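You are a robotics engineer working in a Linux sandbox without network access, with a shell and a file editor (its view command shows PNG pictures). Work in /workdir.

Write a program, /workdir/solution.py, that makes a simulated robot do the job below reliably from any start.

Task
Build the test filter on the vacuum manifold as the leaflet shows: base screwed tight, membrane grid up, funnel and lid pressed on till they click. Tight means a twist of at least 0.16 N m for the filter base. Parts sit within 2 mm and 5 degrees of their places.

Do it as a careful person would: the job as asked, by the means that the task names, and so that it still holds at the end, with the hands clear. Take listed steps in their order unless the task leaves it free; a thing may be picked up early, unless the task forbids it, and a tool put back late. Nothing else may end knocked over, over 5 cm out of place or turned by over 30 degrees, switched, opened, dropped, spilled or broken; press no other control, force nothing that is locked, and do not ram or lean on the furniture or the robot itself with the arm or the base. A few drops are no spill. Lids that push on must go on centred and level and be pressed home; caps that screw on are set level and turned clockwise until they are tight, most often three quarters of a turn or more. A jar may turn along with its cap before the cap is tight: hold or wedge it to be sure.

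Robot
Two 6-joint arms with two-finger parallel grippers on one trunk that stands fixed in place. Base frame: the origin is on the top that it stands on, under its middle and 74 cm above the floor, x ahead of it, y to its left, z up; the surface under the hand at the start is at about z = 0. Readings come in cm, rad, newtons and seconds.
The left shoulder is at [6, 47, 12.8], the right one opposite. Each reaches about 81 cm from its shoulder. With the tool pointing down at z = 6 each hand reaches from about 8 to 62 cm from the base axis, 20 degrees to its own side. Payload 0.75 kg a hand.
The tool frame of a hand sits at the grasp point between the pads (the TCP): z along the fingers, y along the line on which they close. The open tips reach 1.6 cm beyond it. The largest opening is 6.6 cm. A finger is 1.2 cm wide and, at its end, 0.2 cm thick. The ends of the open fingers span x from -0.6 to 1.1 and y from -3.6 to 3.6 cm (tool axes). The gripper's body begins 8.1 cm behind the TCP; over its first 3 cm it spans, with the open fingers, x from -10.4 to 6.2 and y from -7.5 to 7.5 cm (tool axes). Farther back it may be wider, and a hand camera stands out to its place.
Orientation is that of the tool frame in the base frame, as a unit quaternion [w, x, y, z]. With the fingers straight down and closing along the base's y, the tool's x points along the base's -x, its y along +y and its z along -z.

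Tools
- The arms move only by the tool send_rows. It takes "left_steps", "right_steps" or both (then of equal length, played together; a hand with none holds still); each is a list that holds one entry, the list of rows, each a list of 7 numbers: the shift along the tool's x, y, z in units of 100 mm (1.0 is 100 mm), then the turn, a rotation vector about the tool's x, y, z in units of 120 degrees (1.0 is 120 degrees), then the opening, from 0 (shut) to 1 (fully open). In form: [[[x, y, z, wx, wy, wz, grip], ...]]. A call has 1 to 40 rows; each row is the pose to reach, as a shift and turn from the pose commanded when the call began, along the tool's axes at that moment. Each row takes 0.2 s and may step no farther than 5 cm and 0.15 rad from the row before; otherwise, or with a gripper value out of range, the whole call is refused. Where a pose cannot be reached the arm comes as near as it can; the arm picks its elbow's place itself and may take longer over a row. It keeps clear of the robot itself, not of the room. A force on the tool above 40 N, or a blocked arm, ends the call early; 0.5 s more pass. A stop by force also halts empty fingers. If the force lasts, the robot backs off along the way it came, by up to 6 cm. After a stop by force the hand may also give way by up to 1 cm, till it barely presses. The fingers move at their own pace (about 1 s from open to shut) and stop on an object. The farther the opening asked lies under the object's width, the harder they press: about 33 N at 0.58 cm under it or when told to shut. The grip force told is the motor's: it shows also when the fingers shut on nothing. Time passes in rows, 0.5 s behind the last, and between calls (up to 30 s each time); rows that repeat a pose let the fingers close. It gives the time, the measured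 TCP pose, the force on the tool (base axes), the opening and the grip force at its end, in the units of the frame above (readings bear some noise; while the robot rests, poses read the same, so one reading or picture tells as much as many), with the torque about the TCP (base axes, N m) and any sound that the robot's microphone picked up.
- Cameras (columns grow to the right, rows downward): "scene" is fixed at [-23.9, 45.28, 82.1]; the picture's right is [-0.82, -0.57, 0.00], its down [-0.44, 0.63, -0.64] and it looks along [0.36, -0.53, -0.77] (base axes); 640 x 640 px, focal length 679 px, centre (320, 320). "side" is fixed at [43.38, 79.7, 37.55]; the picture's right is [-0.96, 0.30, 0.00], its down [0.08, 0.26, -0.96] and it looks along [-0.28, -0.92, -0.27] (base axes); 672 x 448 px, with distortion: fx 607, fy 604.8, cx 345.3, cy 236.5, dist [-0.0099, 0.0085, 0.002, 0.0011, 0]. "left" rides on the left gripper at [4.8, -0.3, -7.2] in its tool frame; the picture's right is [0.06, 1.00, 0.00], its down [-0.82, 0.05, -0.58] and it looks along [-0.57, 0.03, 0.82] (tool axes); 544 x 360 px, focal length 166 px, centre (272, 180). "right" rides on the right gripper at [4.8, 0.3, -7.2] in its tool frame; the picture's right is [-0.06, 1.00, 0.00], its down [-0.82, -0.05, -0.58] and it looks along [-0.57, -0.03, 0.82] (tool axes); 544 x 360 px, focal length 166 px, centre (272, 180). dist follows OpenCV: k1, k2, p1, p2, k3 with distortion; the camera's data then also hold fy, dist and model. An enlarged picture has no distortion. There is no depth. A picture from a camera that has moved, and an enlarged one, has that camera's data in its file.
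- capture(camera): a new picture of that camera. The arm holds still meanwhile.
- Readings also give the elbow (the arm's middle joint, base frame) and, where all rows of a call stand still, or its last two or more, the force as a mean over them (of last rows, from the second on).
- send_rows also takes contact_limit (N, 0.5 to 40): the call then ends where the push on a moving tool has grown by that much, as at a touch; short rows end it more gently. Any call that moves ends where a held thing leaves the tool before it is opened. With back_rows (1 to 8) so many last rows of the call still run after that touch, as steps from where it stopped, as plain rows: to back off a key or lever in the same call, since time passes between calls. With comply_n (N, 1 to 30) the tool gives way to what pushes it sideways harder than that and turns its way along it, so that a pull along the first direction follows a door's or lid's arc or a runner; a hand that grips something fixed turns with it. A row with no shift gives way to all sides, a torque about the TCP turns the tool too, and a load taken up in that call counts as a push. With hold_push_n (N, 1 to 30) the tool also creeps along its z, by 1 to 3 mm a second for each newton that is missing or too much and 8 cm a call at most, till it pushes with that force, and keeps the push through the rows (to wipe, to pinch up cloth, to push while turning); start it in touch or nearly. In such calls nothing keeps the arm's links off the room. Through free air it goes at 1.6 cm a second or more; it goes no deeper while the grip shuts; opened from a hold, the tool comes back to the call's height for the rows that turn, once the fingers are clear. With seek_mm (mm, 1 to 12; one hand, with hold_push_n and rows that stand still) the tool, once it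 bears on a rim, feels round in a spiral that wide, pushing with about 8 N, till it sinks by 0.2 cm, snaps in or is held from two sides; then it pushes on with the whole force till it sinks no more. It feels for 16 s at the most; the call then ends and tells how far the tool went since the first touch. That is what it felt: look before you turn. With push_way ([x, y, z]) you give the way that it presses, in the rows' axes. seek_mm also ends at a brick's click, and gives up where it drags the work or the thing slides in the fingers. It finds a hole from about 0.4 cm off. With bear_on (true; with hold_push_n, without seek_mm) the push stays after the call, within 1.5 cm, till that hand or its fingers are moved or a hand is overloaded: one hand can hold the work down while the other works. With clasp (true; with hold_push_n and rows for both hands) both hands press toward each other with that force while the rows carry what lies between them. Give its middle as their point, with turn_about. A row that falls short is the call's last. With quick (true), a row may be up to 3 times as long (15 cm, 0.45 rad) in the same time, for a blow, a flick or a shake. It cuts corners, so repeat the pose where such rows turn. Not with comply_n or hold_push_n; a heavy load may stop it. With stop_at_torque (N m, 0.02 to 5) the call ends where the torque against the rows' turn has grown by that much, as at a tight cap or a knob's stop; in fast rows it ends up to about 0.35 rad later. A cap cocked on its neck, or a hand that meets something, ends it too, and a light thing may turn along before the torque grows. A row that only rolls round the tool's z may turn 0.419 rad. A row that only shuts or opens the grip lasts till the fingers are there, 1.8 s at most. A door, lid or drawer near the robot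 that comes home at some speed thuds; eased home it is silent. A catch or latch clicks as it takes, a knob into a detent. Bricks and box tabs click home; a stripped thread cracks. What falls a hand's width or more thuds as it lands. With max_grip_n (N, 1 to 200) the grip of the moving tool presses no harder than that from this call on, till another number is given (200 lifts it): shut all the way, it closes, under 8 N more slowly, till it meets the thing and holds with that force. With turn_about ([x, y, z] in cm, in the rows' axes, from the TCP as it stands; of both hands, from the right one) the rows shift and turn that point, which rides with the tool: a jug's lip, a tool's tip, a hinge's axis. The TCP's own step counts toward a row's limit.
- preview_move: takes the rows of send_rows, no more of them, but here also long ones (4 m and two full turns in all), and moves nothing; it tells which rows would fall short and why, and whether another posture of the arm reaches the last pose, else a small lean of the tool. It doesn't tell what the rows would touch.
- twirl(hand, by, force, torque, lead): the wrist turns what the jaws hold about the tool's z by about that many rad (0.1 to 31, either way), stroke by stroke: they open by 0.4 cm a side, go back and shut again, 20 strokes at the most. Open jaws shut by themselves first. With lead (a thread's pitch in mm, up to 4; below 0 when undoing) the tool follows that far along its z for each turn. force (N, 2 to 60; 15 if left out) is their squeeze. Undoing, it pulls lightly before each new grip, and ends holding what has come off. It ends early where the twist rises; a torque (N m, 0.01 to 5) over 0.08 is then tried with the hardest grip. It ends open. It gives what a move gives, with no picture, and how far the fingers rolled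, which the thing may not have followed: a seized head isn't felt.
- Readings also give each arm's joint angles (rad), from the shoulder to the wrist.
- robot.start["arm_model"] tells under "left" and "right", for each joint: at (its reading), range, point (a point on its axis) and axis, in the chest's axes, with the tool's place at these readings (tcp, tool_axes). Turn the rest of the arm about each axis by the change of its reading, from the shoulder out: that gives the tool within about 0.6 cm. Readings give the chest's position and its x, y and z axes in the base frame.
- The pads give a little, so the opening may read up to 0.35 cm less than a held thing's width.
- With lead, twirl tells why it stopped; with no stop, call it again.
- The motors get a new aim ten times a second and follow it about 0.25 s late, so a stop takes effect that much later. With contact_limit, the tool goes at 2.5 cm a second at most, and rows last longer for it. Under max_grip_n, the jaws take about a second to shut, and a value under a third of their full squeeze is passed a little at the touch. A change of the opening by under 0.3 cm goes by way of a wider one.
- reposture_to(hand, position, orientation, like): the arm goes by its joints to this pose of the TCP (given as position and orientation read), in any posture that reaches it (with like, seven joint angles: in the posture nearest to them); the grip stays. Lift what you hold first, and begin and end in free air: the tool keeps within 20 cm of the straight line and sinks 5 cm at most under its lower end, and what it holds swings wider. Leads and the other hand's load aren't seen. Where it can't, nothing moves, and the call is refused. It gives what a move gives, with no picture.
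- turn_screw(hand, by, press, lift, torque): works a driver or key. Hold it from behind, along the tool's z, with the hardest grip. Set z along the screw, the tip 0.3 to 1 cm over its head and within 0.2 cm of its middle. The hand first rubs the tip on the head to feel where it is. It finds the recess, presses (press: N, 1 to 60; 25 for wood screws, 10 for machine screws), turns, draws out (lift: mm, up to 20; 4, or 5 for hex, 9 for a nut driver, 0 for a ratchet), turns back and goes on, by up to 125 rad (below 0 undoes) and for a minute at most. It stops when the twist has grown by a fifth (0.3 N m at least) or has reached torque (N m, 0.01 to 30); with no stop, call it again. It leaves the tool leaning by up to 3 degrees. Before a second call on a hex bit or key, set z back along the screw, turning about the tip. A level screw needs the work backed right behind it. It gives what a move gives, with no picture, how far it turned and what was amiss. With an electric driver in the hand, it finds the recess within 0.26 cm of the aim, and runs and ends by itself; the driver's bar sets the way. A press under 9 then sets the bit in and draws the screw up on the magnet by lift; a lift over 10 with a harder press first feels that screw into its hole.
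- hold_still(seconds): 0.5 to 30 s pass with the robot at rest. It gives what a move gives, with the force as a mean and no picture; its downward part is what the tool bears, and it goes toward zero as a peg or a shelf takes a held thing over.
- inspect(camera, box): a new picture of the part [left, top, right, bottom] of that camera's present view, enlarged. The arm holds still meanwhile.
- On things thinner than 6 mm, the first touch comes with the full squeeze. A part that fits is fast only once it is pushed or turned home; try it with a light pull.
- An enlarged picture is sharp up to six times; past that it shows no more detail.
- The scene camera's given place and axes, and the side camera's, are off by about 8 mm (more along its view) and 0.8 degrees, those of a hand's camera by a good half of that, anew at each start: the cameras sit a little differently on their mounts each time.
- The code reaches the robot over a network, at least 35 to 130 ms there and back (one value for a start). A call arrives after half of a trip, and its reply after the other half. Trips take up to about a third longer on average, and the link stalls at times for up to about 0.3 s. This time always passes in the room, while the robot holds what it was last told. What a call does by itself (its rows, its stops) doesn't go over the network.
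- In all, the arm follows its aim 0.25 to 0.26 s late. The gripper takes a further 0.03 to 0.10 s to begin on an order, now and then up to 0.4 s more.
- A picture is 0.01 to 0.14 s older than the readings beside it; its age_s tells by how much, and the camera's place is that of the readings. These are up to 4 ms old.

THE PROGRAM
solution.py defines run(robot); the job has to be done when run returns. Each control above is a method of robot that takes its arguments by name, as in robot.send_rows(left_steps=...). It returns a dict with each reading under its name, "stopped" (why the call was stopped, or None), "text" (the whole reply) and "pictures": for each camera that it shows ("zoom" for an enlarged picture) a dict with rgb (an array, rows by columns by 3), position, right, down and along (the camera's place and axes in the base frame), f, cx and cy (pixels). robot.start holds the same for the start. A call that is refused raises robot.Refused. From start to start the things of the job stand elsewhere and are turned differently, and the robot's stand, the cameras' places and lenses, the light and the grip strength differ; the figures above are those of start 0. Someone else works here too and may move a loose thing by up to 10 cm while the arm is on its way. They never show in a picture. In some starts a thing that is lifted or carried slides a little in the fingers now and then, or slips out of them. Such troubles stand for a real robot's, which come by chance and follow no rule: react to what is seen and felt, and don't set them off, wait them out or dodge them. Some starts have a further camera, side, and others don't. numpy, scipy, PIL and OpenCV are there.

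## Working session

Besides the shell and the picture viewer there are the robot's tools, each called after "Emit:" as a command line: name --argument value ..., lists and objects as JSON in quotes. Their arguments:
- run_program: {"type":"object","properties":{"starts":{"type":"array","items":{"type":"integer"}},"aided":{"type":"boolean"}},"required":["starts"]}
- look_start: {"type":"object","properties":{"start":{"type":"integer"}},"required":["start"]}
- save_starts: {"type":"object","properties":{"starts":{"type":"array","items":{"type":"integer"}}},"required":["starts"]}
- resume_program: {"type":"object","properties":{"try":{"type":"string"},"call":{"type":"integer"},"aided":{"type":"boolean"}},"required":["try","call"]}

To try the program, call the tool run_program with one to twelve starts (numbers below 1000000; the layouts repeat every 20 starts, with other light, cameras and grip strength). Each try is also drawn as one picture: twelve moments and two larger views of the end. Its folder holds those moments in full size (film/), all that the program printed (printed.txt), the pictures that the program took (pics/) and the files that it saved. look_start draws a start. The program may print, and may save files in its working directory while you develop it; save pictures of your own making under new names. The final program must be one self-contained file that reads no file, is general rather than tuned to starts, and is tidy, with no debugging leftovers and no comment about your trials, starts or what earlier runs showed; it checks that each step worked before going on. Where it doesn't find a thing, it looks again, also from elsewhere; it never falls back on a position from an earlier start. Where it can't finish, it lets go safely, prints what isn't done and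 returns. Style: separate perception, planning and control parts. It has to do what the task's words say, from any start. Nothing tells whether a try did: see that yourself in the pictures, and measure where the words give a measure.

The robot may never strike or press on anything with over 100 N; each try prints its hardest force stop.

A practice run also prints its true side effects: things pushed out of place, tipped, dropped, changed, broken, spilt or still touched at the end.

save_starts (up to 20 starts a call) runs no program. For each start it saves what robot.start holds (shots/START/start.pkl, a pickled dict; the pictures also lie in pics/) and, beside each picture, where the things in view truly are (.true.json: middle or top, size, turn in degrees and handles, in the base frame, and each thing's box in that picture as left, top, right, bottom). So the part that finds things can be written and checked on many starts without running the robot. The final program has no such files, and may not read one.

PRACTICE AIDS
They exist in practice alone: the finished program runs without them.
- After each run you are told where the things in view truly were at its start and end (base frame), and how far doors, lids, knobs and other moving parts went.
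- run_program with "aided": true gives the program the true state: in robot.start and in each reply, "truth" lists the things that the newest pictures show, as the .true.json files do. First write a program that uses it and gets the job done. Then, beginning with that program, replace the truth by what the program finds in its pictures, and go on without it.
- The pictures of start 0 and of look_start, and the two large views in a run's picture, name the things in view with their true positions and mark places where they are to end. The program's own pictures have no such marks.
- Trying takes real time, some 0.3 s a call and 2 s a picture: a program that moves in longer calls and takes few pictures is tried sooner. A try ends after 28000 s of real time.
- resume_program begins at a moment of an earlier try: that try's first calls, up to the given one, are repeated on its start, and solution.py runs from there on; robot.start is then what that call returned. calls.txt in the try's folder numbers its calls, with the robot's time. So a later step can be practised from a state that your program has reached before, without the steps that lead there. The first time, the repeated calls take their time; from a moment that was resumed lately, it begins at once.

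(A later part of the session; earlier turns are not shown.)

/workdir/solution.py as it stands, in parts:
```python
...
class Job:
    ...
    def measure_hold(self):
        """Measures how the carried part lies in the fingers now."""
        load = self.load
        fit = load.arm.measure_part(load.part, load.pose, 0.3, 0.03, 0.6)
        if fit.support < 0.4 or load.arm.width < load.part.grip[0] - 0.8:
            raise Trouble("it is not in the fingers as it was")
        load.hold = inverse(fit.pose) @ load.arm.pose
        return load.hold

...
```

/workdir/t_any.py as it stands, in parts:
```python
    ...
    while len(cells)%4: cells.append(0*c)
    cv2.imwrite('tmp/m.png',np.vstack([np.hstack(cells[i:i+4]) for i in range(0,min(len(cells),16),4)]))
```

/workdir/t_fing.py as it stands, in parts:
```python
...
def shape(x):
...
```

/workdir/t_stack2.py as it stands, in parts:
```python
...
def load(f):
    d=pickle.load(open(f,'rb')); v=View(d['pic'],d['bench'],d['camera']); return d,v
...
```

```bash
cd /workdir; python3 - <<'E'
import pickle,glob,re
last=None
for f in sorted(glob.glob('runs/043_start236/f*.pk')):
    d=pickle.load(open(f,'rb')); t=d['truth'].get('leaflet')
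    s=None if t is None else (t['centre'],t['yaw'],t['tilt'])
    if s!=last: print(f.split('/')[-1],d['call'],s)
    last=s
E
awk -F'[][]' '$2>=292 && $2<=345' runs/043_start236/log.txt | grep -a "      \. \|over\|release" | cut -c1-130 | awk 'NR%2==1' | head -30
```

```text
f001_calibrate_prepare.pk 4 ([43.9, -14.9, 13.3], -86.0, 0)
f089_ring_identify.pk 319 ([44.0, -14.9, 13.3], -87.0, 0)
[294]       . l 8 [29.25, -0.16, 6.59] [-6.0, 13.1, -2.4] [-0.22, -0.17, -0.01] 4.05
[295]       . l 1 [29.11, -0.21, 6.18] [0.0, 0.6, 2.1] [0.05, -0.06, -0.05] 4.05
[297]       . l 1 [28.85, 0.01, 4.71] [1.9, -1.5, 2.8] [0.19, 0.08, -0.03] 4.05
[299]       . l 1 [28.9, -0.09, 3.31] [-3.5, 6.4, 1.7] [0.21, 0.05, -0.02] 4.05
[301]       . l 1 [29.02, -0.14, 2.82] [1.3, -2.5, 3.4] [0.19, 0.13, -0.03] 4.05
[303]       . l 1 [28.94, 0.03, 2.27] [1.9, -4.1, 2.7] [0.19, 0.12, 0.0] 4.05
[305]       . l 1 [29.01, -0.07, 2.09] [1.6, -5.2, 13.5] [0.18, 0.2, -0.04] 4.05
[307]       . l 1 [29.02, -0.11, 2.08] [-1.9, 1.4, 9.0] [-0.15, 0.05, -0.02] 4.05
[308] release
[310]       . l 1 [28.89, 0.28, 1.99] [-4.9, 8.8, -1.1] [-0.25, -0.14, -0.02] 6.6
[312]       . l 1 [28.93, 0.28, 2.21] [-0.9, 2.1, -0.2] [0.14, -0.01, 0.03] 6.6
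[314]       . l 1 [28.99, 0.13, 2.74] [-0.8, 1.8, -2.7] [-0.15, -0.15, 0.03] 6.6
[316]       . l 1 [29.0, 0.1, 3.28] [5.3, -9.8, -2.3] [0.11, 0.11, -0.02] 6.6
[324]       . r 3 [20.86, -42.87, 30.13] [1.7, 0.9, -0.3] [0.01, -0.02, -0.05] 6.59
[328]       . r 18 [29.22, 1.82, 9.0] [0.5, 1.4, 3.3] [-0.19, 0.14, 0.03] 6.59
[333]       . r 7 [29.04, 1.85, 4.51] [0.6, 1.9, 3.5] [-0.27, 0.07, 0.02] 6.59
[336]       . r 1 [29.26, 1.75, 3.72] [0.6, 2.8, 2.8] [-0.27, 0.06, 0.01] 6.59
[339]       . r 1 [29.28, 1.61, 2.81] [-3.1, -5.2, 1.3] [-0.26, 0.03, -0.04] 6.59
[341]       . r 1 [29.36, 1.81, 2.3] [-0.2, -1.2, 3.2] [-0.23, 0.13, 0.03] 6.59
[343]       . r 1 [29.31, 1.65, 1.92] [2.8, 4.5, 2.5] [-0.15, 0.06, 0.05] 6.59
[345]       . r 1 [29.28, 1.6, 1.86] [-2.4, -4.9, -1.8] [0.26, -0.12, 0.0] 6.59
```

```bash
cd /workdir; python3 - <<'E'
import glob,pickle,cv2,numpy as np
runs=['041_start220','041_start221']+[f'042_start{n}' for n in range(222,234)]+[f'043_start{n}' for n in range(234,240)]
cells=[]
for r in runs:
    f=sorted(glob.glob(f'runs/{r}/f*_ring_find_on_stack.pk'))[-1]
    d=pickle.load(open(f,'rb')); im=d['pic']['rgb'][:,:,::-1]; h,w=im.shape[:2]
    c=cv2.resize(im[:, w//2-h//2:w//2+h//2],(300,300),interpolation=cv2.INTER_AREA).copy(); cv2.putText(c,r[-3:],(4,18),0,0.6,(0,255,255),2); cells.append(c)
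cv2.imwrite('tmp/m.png',np.vstack([np.hstack(cells[i:i+5]) for i in range(0,20,5)]))
E
```

```text
(no output)
```

View /workdir/tmp/m.png

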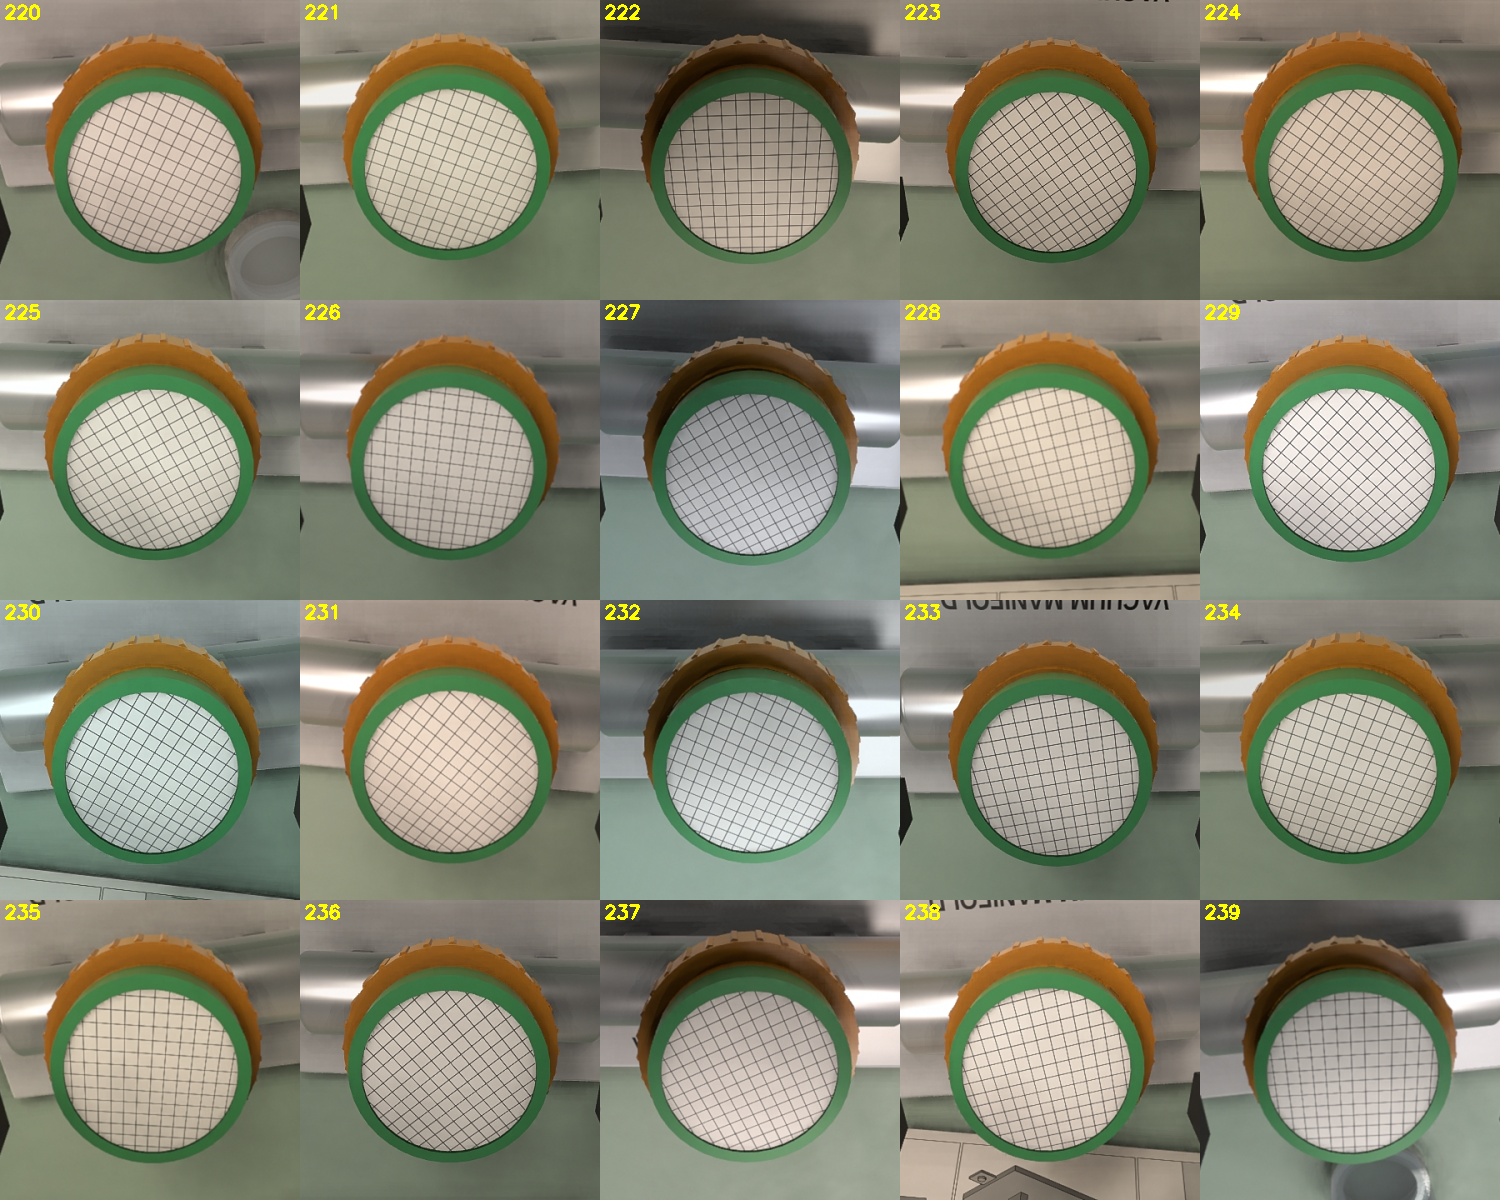

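```bash
cd /workdir; python3 - <<'E'
import re,glob,numpy as np
T=[];bad=0
for f in sorted(glob.glob('runs/04[123]_*/log.txt')):
    L=open(f,errors='ignore').read().split('\n')
    st=[l for l in L if 'torque grew' in l]
    g=lambda s:[list(map(float,x.split(','))) for x in re.findall(r'\[(-?[\d.]+, -?[\d.]+, -?[\d.]+)\]',s)]
    tz=[g(l)[2][2] for l in st]; rows=[int(re.search(r'row (\d+)',l).group(1)) for l in st]
    heard=' '.join(re.findall(r"heard: ([a-z, ]+)",' '.join(L)))
    T.append(max(abs(x) for x in tz))
    print(f.split('/')[1][-3:],rows,tz,heard.replace(',',''))
print(np.percentile(T,[0,50,100]))
E
```

```text
204 [18, 3] [-0.28, -0.36] snap snap pop snap
205 [29, 3] [-0.13, -0.31] snap snap pop snap
212 [14, 4] [-0.17, -0.25] snap snap
213 [20, 3] [-0.15, -0.29] snap snap pop snap
214 [5] [-0.38] snap snap
215 [13, 3] [-0.22, -0.34] snap snap
216 [29, 3] [-0.25, -0.3] snap snap pop snap
217 [24, 3] [-0.2, -0.37] snap snap
218 [4] [-0.29] snap snap pop snap
219 [19, 3] [-0.26, -0.29] snap snap pop snap
220 [22, 3] [-0.28, -0.29] snap snap pop snap
221 [25, 3] [-0.27, -0.31] snap snap pop snap
222 [20, 4] [-0.28, 0.07] snap snap
223 [27, 3] [-0.27, -0.31] snap snap pop snap
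224 [21, 3] [-0.32, -0.33] snap snap pop snap
225 [20, 3] [-0.34, -0.36] snap snap pop snap
226 [17, 3] [-0.22, -0.29] snap snap
227 [17, 4] [-0.19, -0.34] snap snap
228 [13, 4] [-0.34, 0.04] snap snap
229 [20, 4] [-0.17, -0.33] snap snap pop snap
230 [18, 3] [-0.32, -0.32] snap snap
231 [17, 4] [-0.18, -0.33] snap snap
232 [18, 3] [-0.21, -0.35] snap snap
233 [19, 3] [-0.23, -0.35] snap snap
234 [17, 3] [-0.13, -0.32] snap snap
235 [22, 4] [-0.25, -0.02] snap snap pop snap
236 [24, 3] [-0.26, -0.29] snap snap
237 [17, 3] [-0.25, -0.33] snap snap pop snap
238 [18, 3] [-0.18, -0.35] snap snap pop snap
239 [21, 3] [-0.2, -0.33] snap snap pop snap
245 [29, 3] [-0.27, -0.28] snap snap pop snap
246 [17, 3] [-0.29, -0.37] snap snap pop snap
249 [18, 3] [-0.35, -0.32] snap snap pop snap
250 [18, 4] [-0.13, 0.04] snap snap pop snap
251 [19, 3] [-0.29, -0.29] snap snap pop snap
258 [19, 3] [-0.18, -0.31] snap snap pop snap
[0.13 0.32 0.38]
```

```bash
cd /workdir; for r in 043_start250 042_start222; do n=$(grep -an "torque grew" runs/$r/log.txt | head -1 | cut -d: -f1); sed -n "$((n-3)),$((n+32))p" runs/$r/log.txt | sed 's/stopped in//; s/(.* hand): the torque grew by the amount asked; the commanded pose is now the measured one//' | grep -av "settle" | cut -c1-170; echo; done; python3 -c "
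import pickle,glob
d=pickle.load(open(sorted(glob.glob('runs/043_start250/f*.pk'))[-1],'rb')); print(d['truth']['base'])"
```

```text
[261]       . r 1 [18.18, -4.79, 10.31] [0.2, 2.6, 4.1] [-0.15, 0.04, -0.03] 6.61
[262]       . r 3 [18.36, -4.89, 10.22] [-0.8, -4.1, 2.0] [0.26, -0.16, -0.02] 5.56
[263] CALL  {'stop_at_torque': 0.22} STOP  row 18   [18.5, -5.02, 10.15] [-0.1, -2.0, -2.5] [0.0, -0.17, -0.13] 5.5
[263] stroke
[263] regrip
[264]       . r 3 [18.47, -5.01, 10.16] [-0.7, -1.8, -1.8] [0.22, -0.12, -0.03] 6.61
[265]    f069_base_track sup 0.94 n 150 pos [18.59 -5.04  7.45] d [0.06 0.01 0.14] tilt [-0.8 -1.8] T[18.0, -5.0] z7.5 tilt0 yaw-56.0
[266] CALL  {'stop_at_torque': 0.22}   [18.48, -5.03, 10.15] [-0.8, -0.5, -0.2] [0.23, -0.04, -0.01] 6.61
[267]    f070_base_track sup 0.96 n 155 pos [18.31 -4.82  7.42] d [-0.31  0.2   0.  ] tilt [-0.8 -1.8] T[18.0, -5.0] z7.5 tilt0 yaw-56.0
[268]       . r 1 [18.4, -5.09, 10.17] [-2.4, -9.1, -3.3] [0.22, -0.02, 0.02] 6.61
[269]       . r 1 [18.33, -4.82, 10.39] [-2.8, -12.4, -2.9] [0.18, -0.02, -0.01] 6.61
[270]       . r 1 [18.32, -4.69, 10.29] [-1.0, -6.5, 1.3] [-0.23, 0.0, 0.03] 6.61
[271]       . r 1 [18.21, -4.64, 10.27] [0.1, -2.2, 2.1] [-0.18, -0.04, 0.05] 6.61
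[272]       . r 1 [18.2, -4.63, 10.2] [1.4, 4.3, 3.8] [-0.24, -0.01, 0.04] 6.61
[273]       . r 1 [18.19, -4.67, 10.03] [-0.9, -2.6, 0.2] [0.19, -0.06, 0.02] 6.61
[274]       . r 1 [18.18, -4.69, 10.01] [0.1, 1.5, 1.5] [0.19, -0.06, -0.01] 6.61
[275]       . r 3 [18.38, -4.76, 10.01] [3.1, 8.5, 11.4] [-0.31, 0.0, 0.03] 5.46
[276] CALL  {'stop_at_torque': 0.22} STOP  row 4   [18.42, -4.77, 10.01] [-1.4, -2.1, -3.2] [0.21, -0.14, 0.04] 5.46
[276] regrip
[277]       . r 3 [18.39, -4.77, 10.01] [-0.7, -3.3, -1.1] [0.2, -0.13, 0.02] 6.61
[278]    f071_base_track sup 0.94 n 149 pos [18.36 -4.84  7.44] d [-0.16  0.07  0.01] tilt [-0.8 -1.9] T[18.0, -5.0] z7.5 tilt0 yaw-64.0
[279] CALL  {'stop_at_torque': 0.22}   [18.41, -4.76, 10.01] [0.6, 3.1, 1.5] [-0.16, 0.04, -0.03] 6.61
[280]    f072_base_track sup 0.94 n 150 pos [18.61 -5.09  7.42] d [ 0.17 -0.28 -0.01] tilt [-0.8 -1.9] T[18.0, -5.0] z7.5 tilt0 yaw-64.0
[281]       . r 1 [18.46, -4.86, 9.89] [2.0, 8.3, 1.5] [-0.08, -0.04, -0.03] 6.61
[282]       . r 1 [18.48, -5.0, 9.77] [2.0, 10.5, 0.7] [0.05, -0.11, 0.0] 6.61
[283]       . r 1 [18.48, -5.05, 9.76] [1.8, 9.2, -0.7] [0.23, -0.13, 0.0] 6.61
[284]       . r 1 [18.55, -5.2, 9.78] [0.3, 2.6, -3.3] [0.2, -0.12, 0.02] 6.61
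[285]       . r 1 [18.52, -5.39, 9.83] [0.9, -2.8, -5.0] [0.16, -0.17, 0.01] 6.61
[286]       . r 1 [18.56, -5.19, 10.0] [-0.7, -2.9, -5.2] [0.01, -0.08, 0.01] 6.61
[287]       . r 1 [18.6, -5.05, 10.04] [1.9, 4.4, -1.9] [-0.23, 0.0, 0.04] 6.61
[288]       . r 3 [18.49, -5.03, 10.06] [-1.2, -4.3, -4.7] [0.29, -0.2, 0.02] 5.45

[172]       . l 1 [11.97, 4.88, 10.36] [-0.5, -3.5, -2.0] [0.29, 0.0, -0.02] 6.62
[173]       . l 3 [11.94, 4.86, 10.37] [0.1, 4.1, -3.6] [-0.26, -0.19, -0.02] 5.64
[174] CALL  {'stop_at_torque': 0.22} STOP  row 20   [12.13, 4.63, 10.37] [0.6, 1.6, -0.1] [0.16, 0.05, -0.28] 5.64
[174] stroke
[174] regrip
[175]       . l 3 [12.13, 4.62, 10.37] [0.0, 2.0, -0.3] [-0.09, 0.01, -0.02] 6.61
[176]    f053_base_track sup 0.97 n 150 pos [12.21  4.64  7.54] d [-0.04  0.14 -0.03] tilt [-0.6 -1.2] T[12.0, 5.0] z7.5 tilt0 yaw103.0
[177] CALL  {'stop_at_torque': 0.22}   [12.14, 4.62, 10.38] [-0.4, 3.2, -1.3] [-0.19, 0.06, 0.01] 6.61
[178]    f054_base_track sup 0.93 n 151 pos [12.11  4.87  7.54] d [-0.04  0.3   0.01] tilt [-0.5 -1.1] T[12.0, 5.0] z7.5 tilt0 yaw103.0
[179]       . l 1 [12.0, 4.63, 10.35] [2.3, -6.8, 1.9] [-0.01, 0.01, 0.0] 6.61
[180]       . l 1 [11.94, 4.86, 10.17] [0.2, -7.1, 1.1] [-0.03, 0.03, 0.05] 6.61
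[181]       . l 1 [12.04, 4.99, 10.06] [0.6, -9.6, 1.7] [0.01, 0.0, 0.04] 6.61
[182]       . l 3 [11.99, 5.03, 10.06] [0.1, -6.9, 0.5] [0.27, -0.02, 0.02] 5.45
[183] CALL  {'stop_at_torque': 0.22} STOP  row 4   [12.06, 5.01, 10.06] [-1.1, 2.3, -1.0] [-0.07, -0.15, 0.07] 5.45
[183] regrip
[184]       . l 3 [12.06, 5.0, 10.06] [-0.2, 1.2, -0.5] [-0.05, -0.04, 0.04] 6.6
[185]    f055_base_track sup 0.92 n 140 pos [12.1   4.86  7.54] d [-0.01 -0.01 -0.  ] tilt [-0.5 -1.2] T[12.0, 5.0] z7.5 tilt0 yaw94.0
[186]       . l 1 [12.05, 5.0, 10.07] [0.0, 5.1, -2.2] [-0.28, -0.06, -0.03] 6.6
[187] CALL  {'stop_at_torque': 0.22}   [11.94, 5.0, 10.11] [0.2, 5.5, -2.4] [-0.29, 0.01, 0.01] 6.6
[188]    f056_base_track sup 0.96 n 146 pos [12.22  4.64  7.54] d [ 0.33 -0.28 -0.03] tilt [-0.6 -1.3] T[12.0, 5.0] z7.5 tilt0 yaw94.0
[189]       . l 1 [12.0, 4.81, 10.36] [-1.9, 10.1, -3.4] [-0.3, 0.03, 0.02] 6.6
[190]       . l 1 [12.15, 4.72, 10.35] [-1.1, 10.4, -1.8] [-0.05, -0.03, 0.04] 6.6
[191]       . l 3 [12.2, 4.64, 10.35] [-3.8, 11.3, 0.4] [-0.33, -0.14, 0.02] 5.63
[192]    f057_base_measure_hold sup 0.94 n 134 pos [12.21  4.6   7.52] d [-0.05  0.04 -0.03] tilt [-0.6 -1.2] T[12.0, 5.0] z7.5 tilt0 yaw94.0
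[192]    hold [0.03 0.03 2.84] [ 0.3 -0.4] 5.63
[193]    f058_manifold_measure_seat sup 1.00 n 80 pos [12.3   4.51 -0.04] d [-0.01 -0.02 -0.03] tilt [-0.7 -1. ] 
[193] misfit [-0.01 -0.04  0.06] [-0.2  0.1] T[12.0, 5.0] z7.5 tilt0 yaw94.0
[193] release
[194]       . l 3 [12.2, 4.64, 10.35] [0.3, 0.7, 0.4] [-0.09, -0.01, 0.05] 6.61
[195]       . l 1 [12.19, 4.72, 10.37] [-1.4, 6.4, -3.1] [-0.29, -0.06, 0.01] 6.61
[196]       . l 1 [12.19, 4.69, 10.65] [-0.3, 8.1, -3.4] [-0.28, -0.11, 0.02] 6.61

{'name': 'filter base', 'centre': [18.0, -5.0, 9.3], 'size': [5.8, 5.8, 3.6], 'yaw': -64.0, 'tilt': 0, 'foot_top_z': [7.5, 11.1]}
```

```bash
cd /workdir; cat runs/0[2-4]*/log.txt | grep -ao "heard: [^']*" | sed 's/heard: //' | tr ',' '\n' | sed 's/^ //' | sort | uniq -c | sort -rn; python3 - <<'E'
import re,glob,numpy as np
D=[]
for f in sorted(glob.glob('runs/04[123]_*/log.txt')):
    L=open(f,errors='ignore').read().split('\n')
    idx=[i for i,l in enumerate(L) if 'torque grew' in l]
    ys=[]
    for i in idx:
        ys.append(float(re.search(r'yaw(-?[\d.]+)',next(l for l in L[i:] if 'base_track' in l)).group(1)))
    if len(ys)==2: D.append((ys[0]-ys[1]+180)%360-180)
print(sorted(D))
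E
```

```text
    463 snap
    150 pop
     75 thud
[2.0, 2.0, 2.0, 2.0, 2.0, 3.0, 3.0, 3.0, 3.0, 3.0, 3.0, 3.0, 3.0, 4.0, 4.0, 4.0, 4.0, 4.0, 4.0, 4.0, 6.0, 6.0, 7.0, 7.0, 7.0, 8.0, 8.0, 9.0, 9.0, 9.0, 11.0, 11.0, 12.0, 13.0]
```

Emit:
run_program --starts '[260,261,263,264,265,266,267,269,270,274,275,279]' --aided true

```text
start 260: the program ran to its end; ended at 721 s after 799 calls; force stops 0; side effects: none; picture: runs/044_start260/film.png
truly, at the start (base frame, cm): support disc middle [31.2, 22.0, 0.5], turned 89.0 degrees; membrane ring middle [16.1, -36.8, 0.5], turned -167.0 degrees; filter base middle [28.6, -19.3, 1.8], turned 140.0 degrees; filter funnel middle [28.5, 1.0, 3.8], turned 145.0 degrees; vented lid middle [10.1, 32.0, 1.3], turned 159.0 degrees; leaflet middle [51.2, -4.2, 13.3], turned -89.0 degrees
truly, at the end (base frame, cm): support disc middle [18.0, -5.0, 11.2], turned -57.0 degrees; membrane ring middle [18.1, -5.0, 11.6], turned 145.0 degrees; filter base middle [18.0, -5.0, 9.3], turned 92.0 degrees; filter funnel middle [18.0, -5.0, 14.5], turned 79.0 degrees; vented lid middle [18.0, -5.0, 18.8], turned 110.0 degrees
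The filter is built.

start 261: the program ran to its end; ended at 789 s after 929 calls; force stops 0; side effects: none; picture: runs/044_start261/film.png
truly, at the start (base frame, cm): support disc middle [32.0, 16.6, 0.5], turned -159.0 degrees; membrane ring middle [6.0, -33.7, 0.5], turned -25.0 degrees; filter base middle [1.5, -14.9, 1.8], turned -6.0 degrees; filter funnel middle [19.5, 15.7, 3.8], turned 66.0 degrees; vented lid middle [0.2, 23.3, 1.3], turned -119.0 degrees; leaflet middle [43.5, -14.8, 13.3], turned -103.0 degrees
truly, at the end (base frame, cm): support disc middle [18.0, -5.0, 11.2], turned 154.0 degrees; membrane ring middle [18.0, -5.0, 11.6], turned 54.0 degrees; filter base middle [18.0, -5.0, 9.3], turned -104.0 degrees; filter funnel middle [18.0, -5.0, 14.5], turned 6.0 degrees; vented lid middle [18.0, -5.0, 18.8], turned -109.0 degrees; leaflet middle [43.5, -14.8, 13.3], turned -103.0 degrees
filter base: it is not seen clearly
The filter is built.

start 263: the program ran to its end; ended at 618 s after 701 calls; force stops 0; side effects: none; picture: runs/044_start263/film.png
truly, at the start (base frame, cm): support disc middle [30.8, 11.8, 0.5], turned 0.0 degrees; membrane ring middle [12.6, -25.7, 0.5], turned 63.0 degrees; filter base middle [29.6, -10.3, 1.8], turned -116.0 degrees; filter funnel middle [9.5, 32.3, 3.8], turned 40.0 degrees; vented lid middle [0.6, 20.4, 1.3], turned -17.0 degrees; leaflet middle [48.9, -1.4, 13.3], turned -89.0 degrees
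truly, at the end (base frame, cm): support disc middle [18.0, 5.0, 11.2], turned 54.0 degrees; membrane ring middle [18.0, 5.0, 11.6], turned 114.0 degrees; filter base middle [18.0, 5.0, 9.3], turned -44.0 degrees; filter funnel middle [18.0, 5.0, 14.5], turned 115.0 degrees; vented lid middle [18.0, 5.0, 18.8], turned 83.0 degrees
The filter is built.

start 264: the program ran to its end; ended at 613 s after 647 calls; force stops 0; side effects: none; picture: runs/044_start264/film.png
truly, at the start (base frame, cm): support disc middle [24.1, 39.6, 0.5], turned -73.0 degrees; membrane ring middle [5.7, -9.3, 0.5], turned 128.0 degrees; filter base middle [20.1, -17.1, 1.8], turned -146.0 degrees; filter funnel middle [9.1, 12.6, 3.8], turned 50.0 degrees; vented lid middle [16.2, 28.8, 1.3], turned 50.0 degrees
truly, at the end (base frame, cm): support disc middle [18.0, 5.0, 11.2], turned -49.0 degrees; membrane ring middle [18.0, 5.0, 11.6], turned -142.0 degrees; filter base middle [18.0, 5.0, 9.3], turned -1.0 degrees; filter funnel middle [18.0, 5.0, 14.5], turned 134.0 degrees; vented lid middle [18.0, 5.0, 18.8], turned 109.0 degrees
The filter is built.

start 265: the program ran to its end; ended at 832 s after 872 calls; force stops 0; side effects: none; picture: runs/044_start265/film.png
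truly, at the start (base frame, cm): support disc middle [1.5, 8.7, 0.5], turned -96.0 degrees; membrane ring middle [25.8, -7.9, 0.5], turned -130.0 degrees; filter base middle [15.4, -15.4, 1.8], turned 73.0 degrees; filter funnel middle [3.7, -11.6, 3.8], turned -136.0 degrees; vented lid middle [24.7, 19.8, 1.3], turned 10.0 degrees; leaflet middle [47.2, -4.0, 13.3], turned -96.0 degrees
truly, at the end (base frame, cm): support disc middle [18.0, 5.0, 11.2], turned -28.0 degrees; membrane ring middle [18.0, 5.0, 11.6], turned -67.0 degrees; filter base middle [18.0, 5.0, 9.3], turned 128.0 degrees; filter funnel middle [18.0, 5.0, 14.5], turned -88.0 degrees; vented lid middle [18.0, 5.0, 18.8], turned 67.0 degrees
filter base: it is not seen clearly
The filter is built.

start 266: the program ran to its end; ended at 710 s after 821 calls; force stops 0; side effects: none; picture: runs/044_start266/film.png
truly, at the start (base frame, cm): support disc middle [7.4, 10.0, 0.5], turned -177.0 degrees; membrane ring middle [11.3, -23.1, 0.5], turned -93.0 degrees; filter base middle [10.8, -7.4, 1.8], turned 85.0 degrees; filter funnel middle [15.4, 16.0, 3.8], turned -48.0 degrees; vented lid middle [35.7, 10.1, 1.3], turned 85.0 degrees; leaflet middle [43.6, -18.9, 13.3], turned -91.0 degrees
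truly, at the end (base frame, cm): support disc middle [18.0, -5.1, 11.2], turned 126.0 degrees; membrane ring middle [18.0, -5.1, 11.6], turned -168.0 degrees; filter base middle [18.0, -5.0, 9.3], turned 98.0 degrees; filter funnel middle [18.0, -5.0, 14.5], turned -145.0 degrees; vented lid middle [18.0, -5.0, 18.8], turned -5.0 degrees; leaflet middle [43.6, -18.9, 13.3], turned -91.0 degrees
The filter is built.

start 267: the program ran to its end; ended at 770 s after 839 calls; force stops 0; side effects: none; picture: runs/044_start267/film.png
truly, at the start (base frame, cm): support disc middle [15.5, -33.2, 0.5], turned 70.0 degrees; membrane ring middle [30.1, 22.3, 0.5], turned 76.0 degrees; filter base middle [20.6, 4.8, 1.8], turned 36.0 degrees; filter funnel middle [28.2, -21.6, 3.8], turned -65.0 degrees; vented lid middle [30.2, -8.8, 1.3], turned 12.0 degrees
truly, at the end (base frame, cm): support disc middle [12.0, 5.0, 11.2], turned 120.0 degrees; membrane ring middle [12.0, 5.0, 11.6], turned 120.0 degrees; filter base middle [12.0, 5.0, 9.3], turned -142.0 degrees; filter funnel middle [12.0, 5.0, 14.5], turned 4.0 degrees; vented lid middle [12.0, 5.0, 18.8], turned 86.0 degrees
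support disc: it is not seen clearly
The filter is built.

start 269: the program ran to its end; ended at 739 s after 849 calls; force stops 0; side effects: none; picture: runs/044_start269/film.png
truly, at the start (base frame, cm): support disc middle [9.4, -5.5, 0.5], turned -36.0 degrees; membrane ring middle [10.2, -17.2, 0.5], turned 62.0 degrees; filter base middle [2.4, -29.6, 1.8], turned -68.0 degrees; filter funnel middle [16.0, 29.9, 3.8], turned 58.0 degrees; vented lid middle [9.9, 5.3, 1.3], turned -101.0 degrees; leaflet middle [42.8, -15.9, 13.3], turned -90.0 degrees
truly, at the end (base frame, cm): support disc middle [18.0, -5.0, 11.2], turned -65.0 degrees; membrane ring middle [18.0, -5.0, 11.6], turned -11.0 degrees; filter base middle [18.0, -5.0, 9.3], turned -167.0 degrees; filter funnel middle [18.0, -5.0, 14.5], turned -12.0 degrees; vented lid middle [18.0, -5.0, 18.8], turned 145.0 degrees; leaflet middle [42.8, -15.9, 13.3], turned -90.0 degrees
The filter is built.

start 270: the program ran to its end; ended at 754 s after 859 calls; force stops 0; side effects: none; picture: runs/044_start270/film.png
truly, at the start (base frame, cm): support disc middle [33.7, 19.5, 0.5], turned -33.0 degrees; membrane ring middle [9.7, -0.1, 0.5], turned 153.0 degrees; filter base middle [3.1, -20.1, 1.8], turned 33.0 degrees; filter funnel middle [20.8, 19.4, 3.8], turned -125.0 degrees; vented lid middle [10.7, 18.4, 1.3], turned 45.0 degrees; leaflet middle [38.5, -11.5, 13.3], turned -104.0 degrees
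truly, at the end (base frame, cm): support disc middle [18.0, -5.0, 11.2], turned 166.0 degrees; membrane ring middle [18.0, -4.9, 11.6], turned 143.0 degrees; filter base middle [18.0, -5.0, 9.3], turned -61.0 degrees; filter funnel middle [18.0, -5.0, 14.5], turned 124.0 degrees; vented lid middle [18.0, -5.0, 18.8], turned -59.0 degrees; leaflet middle [38.5, -11.5, 13.3], turned -104.0 degrees
The filter is built.

start 274: the program ran to its end; ended at 767 s after 875 calls; force stops 0; side effects: test funnel is still touched; picture: runs/044_start274/film.png
truly, at the start (base frame, cm): support disc middle [10.3, 6.3, 0.5], turned 103.0 degrees; membrane ring middle [19.0, -41.1, 0.5], turned -3.0 degrees; filter base middle [25.2, -23.9, 1.8], turned -106.0 degrees; filter funnel middle [11.9, 24.0, 3.8], turned -71.0 degrees; vented lid middle [22.7, 10.4, 1.3], turned -148.0 degrees; leaflet middle [46.3, -11.5, 13.3], turned -87.0 degrees
truly, at the end (base frame, cm): support disc middle [18.0, -5.0, 11.2], turned -32.0 degrees; membrane ring middle [18.1, -5.1, 11.6], turned -31.0 degrees; filter base middle [18.0, -5.0, 9.3], turned -147.0 degrees; filter funnel middle [17.3, -37.9, 2.9], turned 56.0 degrees; vented lid middle [22.7, 10.4, 1.3], turned -148.0 degrees; leaflet middle [46.4, -11.5, 13.3], turned -87.0 degrees
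support disc: stopped in row 18 (right hand): the held thing left the tool; the commanded pose is now the measured one
filter funnel: stopped in row 11 (right hand): the held thing left the tool; the commanded pose is now the measured one
filter funnel: neither arm gets at it
filter funnel: neither arm gets at it
filter funnel: neither arm gets at it
filter funnel: neither arm gets at it
filter funnel: neither arm gets at it
filter funnel: neither arm gets at it
filter funnel: neither arm gets at it
filter funnel: neither arm gets at it
Stopped: the filter funnel could not be fitted.
Not done: filter funnel, vented lid.

start 275: the program ran to its end; ended at 726 s after 839 calls; force stops 0; side effects: none; picture: runs/044_start275/film.png
truly, at the start (base frame, cm): support disc middle [19.9, 12.5, 0.5], turned 85.0 degrees; membrane ring middle [9.0, -8.5, 0.5], turned -27.0 degrees; filter base middle [17.2, -22.2, 1.8], turned 120.0 degrees; filter funnel middle [0.4, 29.7, 3.8], turned -39.0 degrees; vented lid middle [8.9, 12.8, 1.3], turned -94.0 degrees; leaflet middle [43.3, 7.0, 13.3], turned -79.0 degrees
truly, at the end (base frame, cm): support disc middle [18.0, -5.0, 11.2], turned -7.0 degrees; membrane ring middle [18.0, -5.0, 11.6], turned -10.0 degrees; filter base middle [18.0, -5.0, 9.3], turned 52.0 degrees; filter funnel middle [18.0, -5.0, 14.5], turned -59.0 degrees; vented lid middle [18.0, -5.0, 18.8], turned -95.0 degrees
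The filter is built.

start 279: the program ran to its end; ended at 702 s after 784 calls; force stops 0; side effects: none; picture: runs/044_start279/film.png
truly, at the start (base frame, cm): support disc middle [5.0, -14.6, 0.5], turned 107.0 degrees; membrane ring middle [24.3, 10.7, 0.5], turned -101.0 degrees; filter base middle [15.3, 12.8, 1.8], turned -94.0 degrees; filter funnel middle [23.4, -4.0, 3.8], turned 62.0 degrees; vented lid middle [30.6, -34.7, 1.3], turned 159.0 degrees
truly, at the end (base frame, cm): support disc middle [12.0, -5.0, 11.2], turned -92.0 degrees; membrane ring middle [12.0, -5.0, 11.6], turned 21.0 degrees; filter base middle [12.0, -5.0, 9.3], turned 144.0 degrees; filter funnel middle [12.0, -5.0, 14.5], turned 8.0 degrees; vented lid middle [12.0, -5.0, 18.8], turned 129.0 degrees
The filter is built.
```

```bash
cd /workdir; n=$(grep -an "===== filter funnel" runs/044_start274/log.txt | sed -n 2p | cut -d: -f1); sed -n "$((n-14)),$((n+48))p" runs/044_start274/log.txt | grep -av "_identify\|settle" | cut -c1-200; tail -8 runs/044_start274/log.txt | cut -c1-200
```

```text
[737] CALL   STOP stopped in row 11 (right hand): the held thing left the tool; the commanded pose is now the measured one  [27.66, 0.25, 20.94] [-1.2, -3.0, 2.1] [-0.16, 0.13, 0.0] 0.0
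[737] !!! set_on stopped in row 11 (right hand): the held thing left the tool; the commanded pose is now the measured one
[737] recover
[738]       . r 3 [27.7, 0.25, 20.91] [-1.8, -3.2, 1.4] [-0.17, 0.15, -0.03] 0.0
[739]       . r 3 [27.84, 0.35, 20.65] [1.9, 3.8, 4.7] [-0.15, 0.1, -0.02] 6.55
[740]       . r 1 [27.82, 0.25, 21.16] [-6.4, -16.0, -6.8] [0.19, -0.05, 0.01] 6.55
[741]       . r 1 [27.84, 0.35, 21.64] [-6.9, -16.0, -7.7] [0.21, -0.01, -0.01] 6.55
[742]       . r 1 [27.83, 0.31, 22.14] [-8.2, -15.6, -6.2] [0.2, -0.04, -0.03] 6.55
[743]       . r 1 [27.84, 0.32, 22.64] [-7.0, -16.1, -8.0] [0.21, -0.04, -0.02] 6.55
[744]       . r 1 [27.83, 0.3, 23.12] [-7.2, -16.2, -7.2] [0.2, -0.01, 0.03] 6.55
[745] CALL    ['right hand out of reach, approached as far as the arm can: row 1 (row 1: the arm is stretched; short by 0.7 cm and 0.0 r'] [27.85, 0.35, 23.9] [1.1, 1.3, 2.7] [-0.13, 0.11, 0.02] 6.55
[747] seen right False 2 {'lid': [24.5, 9.7]}
[747] ===== filter funnel T[17.3, -37.9] z-1.0 tilt90 yaw56.0
[751]    f169_funnel_any sup 0.88 n 162 mid [ 18.36 -37.94   2.94] tilt 91 T[17.3, -37.9] z-1.0 tilt90 yaw56.0
[751] seen scene True 4 {'lid': [23.3, 10.0], 'funnel': [15.2, -35.9]}
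[752]       . r 3 [27.84, 0.38, 23.67] [0.9, 1.6, 1.6] [-0.11, 0.11, 0.01] 6.55
[752] over right [ 15.23 -35.87   2.98] None 0 calls
[753]       . r 3 [27.84, 0.38, 23.65] [-0.2, 0.7, 2.0] [-0.15, 0.14, 0.01] 6.55
[755]       . r 21 [20.09, -39.11, 13.15] [-7.1, 0.0, -1.7] [-0.14, -0.19, -0.06] 6.55
[755] over right [ 15.23 -35.87   2.98] yaw -40 lean 50 2 calls
[758]    f171_funnel_any sup 0.96 n 173 mid [ 16.66 -39.53   2.65] tilt 89 T[17.3, -37.9] z-1.0 tilt90 yaw56.0
[758] seen right True 3 {'lid': [23.3, 10.0], 'funnel': [13.5, -37.5]}
[759] preview short: row 1, 2, 3 (row 1: the arm would meet the robot's body; short by 0.7 c
[760]       . r 3 [20.17, -39.1, 13.18] [-4.6, 1.3, -0.6] [-0.1, -0.15, -0.06] 6.55
[761] preview short: row 7, 8, 9 (row 7: the arm would meet the robot's body; short by 1.8 c
[762] preview short: row 11, 12, 13 (row 11: the arm would meet the robot's body; short by 1
[763] preview short: row 6, 7, 8 (row 6: the arm would meet the robot's body; short by 1.7 c
[763] over right [ 13.49 -37.53   2.61] None 3 calls
[763] !!! install neither arm gets at it
[763] recover
[763] ===== filter funnel T[17.3, -37.9] z-1.0 tilt90 yaw56.0
[767]    f174_funnel_any sup 0.88 n 163 mid [ 18.36 -37.95   2.94] tilt 91 T[17.3, -37.9] z-1.0 tilt90 yaw56.0
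[767] seen scene True 4 {'lid': [23.3, 10.0], 'funnel': [15.2, -35.9]}
[768]       . r 3 [20.22, -39.12, 13.2] [-4.2, 0.4, -1.7] [-0.05, -0.13, -0.01] 6.55
[768] over right [ 15.24 -35.87   2.98] None 0 calls
[769]       . r 3 [20.23, -39.12, 13.21] [-2.6, 0.1, -0.2] [-0.09, -0.13, -0.04] 6.55
[771]       . r 14 [19.82, -39.03, 13.03] [-6.2, 0.4, -1.5] [-0.13, -0.2, -0.06] 6.55
[771] over right [ 15.24 -35.87   2.98] yaw -40 lean 50 2 calls
[774]    f176_funnel_any sup 0.96 n 173 mid [ 16.65 -39.49   2.64] tilt 89 T[17.3, -37.9] z-1.0 tilt90 yaw56.0
[774] seen right True 3 {'lid': [23.3, 10.0], 'funnel': [13.5, -37.5]}
[775] preview short: row 1, 2, 3 (row 1: the arm would meet the robot's body; short by 1.0 c
[776]       . r 3 [19.89, -39.04, 13.08] [-6.0, 0.4, -0.3] [-0.13, -0.18, -0.06] 6.55
[777] preview short: row 7, 8, 9 (row 7: the arm would meet the robot's body; short by 2.0 c
[778] preview short: row 11, 12, 13 (row 11: the arm would meet the robot's body; short by 1
[779] preview short: row 6, 7, 8 (row 6: the arm would meet the robot's body; short by 1.8 c
[779] over right [ 13.48 -37.49   2.61] None 3 calls
[779] !!! install neither arm gets at it
[779] recover
[779] ===== filter funnel T[17.3, -37.9] z-1.0 tilt90 yaw56.0
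[783]    f179_funnel_any sup 0.89 n 165 mid [ 18.36 -37.94   2.95] tilt 91 T[17.3, -37.9] z-1.0 tilt90 yaw56.0
[783] seen scene True 4 {'lid': [23.3, 10.0], 'funnel': [15.2, -35.9]}
[784]       . r 3 [19.94, -39.08, 13.13] [-3.2, 0.9, -0.1] [-0.12, -0.18, -0.01] 6.55
[784] over right [ 15.24 -35.86   2.99] None 0 calls
[873] preview short: row 7, 8, 9 (row 7: the arm would meet the robot's body; short by 1.8 c
[874] preview short: row 11, 12, 13 (row 11: the arm would meet the robot's body; short by 1
[875] preview short: row 6, 7, 8 (row 6: the arm would meet the robot's body; short by 1.7 c
[875] over right [ 13.49 -37.51   2.6 ] None 3 calls
[875] !!! install neither arm gets at it
[875] recover
[875] finish
[875] END real 701 cpu 83
```

View /workdir/runs/044_start274/film.png

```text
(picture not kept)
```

```bash
cd /workdir; python3 - <<'E'
import re,glob,os
n=0
for d in sorted(glob.glob('runs/0[2-4][0-9]_*')):
    r=int(d.split('/')[1][:3])
    if r<26 or not os.path.exists(d+'/log.txt'): continue
    sol=open(d+'/solution.py').read() if os.path.exists(d+'/solution.py') else ''
    forced='EXP' in sol
    if forced: continue
    n+=1
    L=open(d+'/log.txt',errors='ignore').read().split('\n')
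    pt=open(d+'/printed.txt').read()
    ok='is built' in pt
    ev=[]
    for i,l in enumerate(L):
        if '!!!' in l and ('left the tool' in l or 'not in the fingers' in l):
            nx=next((x for x in L[i:] if '=====' in x),'')
            ev.append(re.sub(r'.*===== \w+ ','',nx))
    if ev or not ok: print(d[5:],'OK ' if ok else 'BAD',' | '.join(ev)[:150], '' if ok else '>> '+pt.strip().split('\n')[-3][:70] if len(pt.strip().split('\n'))>2 else '')
print(n)
E
```

```text
026_start80 BAD  >>     arm.guide(aim, [clear + 0.7] + [clear - 1.3] * (clear > 2) + [0.0]
026_start81 BAD  >>     arm.guide(aim, [clear + 0.7] + [clear - 1.3] * (clear > 2) + [0.0]
026_start82 BAD  >>     arm.guide(aim, [clear + 0.7] + [clear - 1.3] * (clear > 2) + [0.0]
026_start86 BAD  
026_start93 BAD  >>     arm.guide(aim, [clear + 0.7] + [clear - 1.3] * (clear > 2) + [0.0]
026_start96 BAD  >>     arm.guide(aim, [clear + 0.7] + [clear - 1.3] * (clear > 2) + [0.0]
027_start93 BAD  >> filter base: the building arm gets no level hold on it
027_start96 BAD  >> vented lid: the building arm gets no level hold on it
028_start100 BAD  >> Stopped: the support disc could not be fitted.
028_start96 BAD disc T[10.6, -2.9] z0.0 tilt180 yaw105.0 >> support disc: the fingers have missed it
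028_start97 OK  disc T[12.0, 5.1] z10.7 tilt0 yaw-86.0 
029_start109 BAD  >> Stopped: the support disc could not be fitted.
029_start111 BAD  
029_start114 BAD  >> support disc: it was not found on the bench
030_start123 OK  disc T[30.8, 12.1] z0.0 tilt0 yaw0.0 
030_start128 BAD  >> filter base: neither arm gets at it
030_start134 OK  ring T[14.2, -32.7] z0.0 tilt0 yaw22.0 
031_start0 BAD  >> filter base: neither arm gets at it
031_start11 BAD  >> filter funnel: the building arm gets no level hold on it
031_start3 BAD  >> filter funnel: stopped in row 4 (left hand): the held thing left the t
031_start4 BAD  >> retaken filter base
031_start8 BAD  |  >> filter funnel: it was not found on the bench
031_start9 BAD  >> filter base: it is not seen clearly
032_start11 BAD  
032_start15 BAD  
032_start3 BAD  
032_start8 BAD  
033_start142 OK  ring T[8.4, 22.6] z0.0 tilt0 yaw63.0 
033_start143 OK  disc T[30.9, 7.3] z0.0 tilt180 yaw79.0 
035_start158 BAD  >> Stopped: the filter base could not be fitted.
035_start159 BAD  >> Stopped: the filter base could not be fitted.
035_start160 OK  ring T[28.9, -16.2] z0.0 tilt0 yaw-148.0 
035_start164 BAD  >> filter funnel: it has not clicked
035_start165 BAD  >> support disc: it was not found on the bench
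038_start163 BAD  
038_start165 BAD  
038_start167 BAD  >> filter base: stopped in row 10 (right hand): the held thing left the t
038_start169 BAD  >> FAILED filter base the filter base could not be fitted
038_start171 BAD  >> retaken filter base T[16.2, 22.1] z0.0 tilt180 yaw13.0 196
038_start174 BAD  
038_start178 BAD  
038_start180 BAD  
043_start246 OK  disc T[18.0, -5.0] z10.7 tilt0 yaw125.0 | funnel T[21.0, 13.1] z-1.0 tilt90 yaw81.0 
044_start274 BAD disc T[7.6, 0.8] z0.0 tilt0 yaw-14.0 | funnel T[17.3, -37.9] z-1.0 tilt90 yaw56.0 >> filter funnel: neither arm gets at it
160
```

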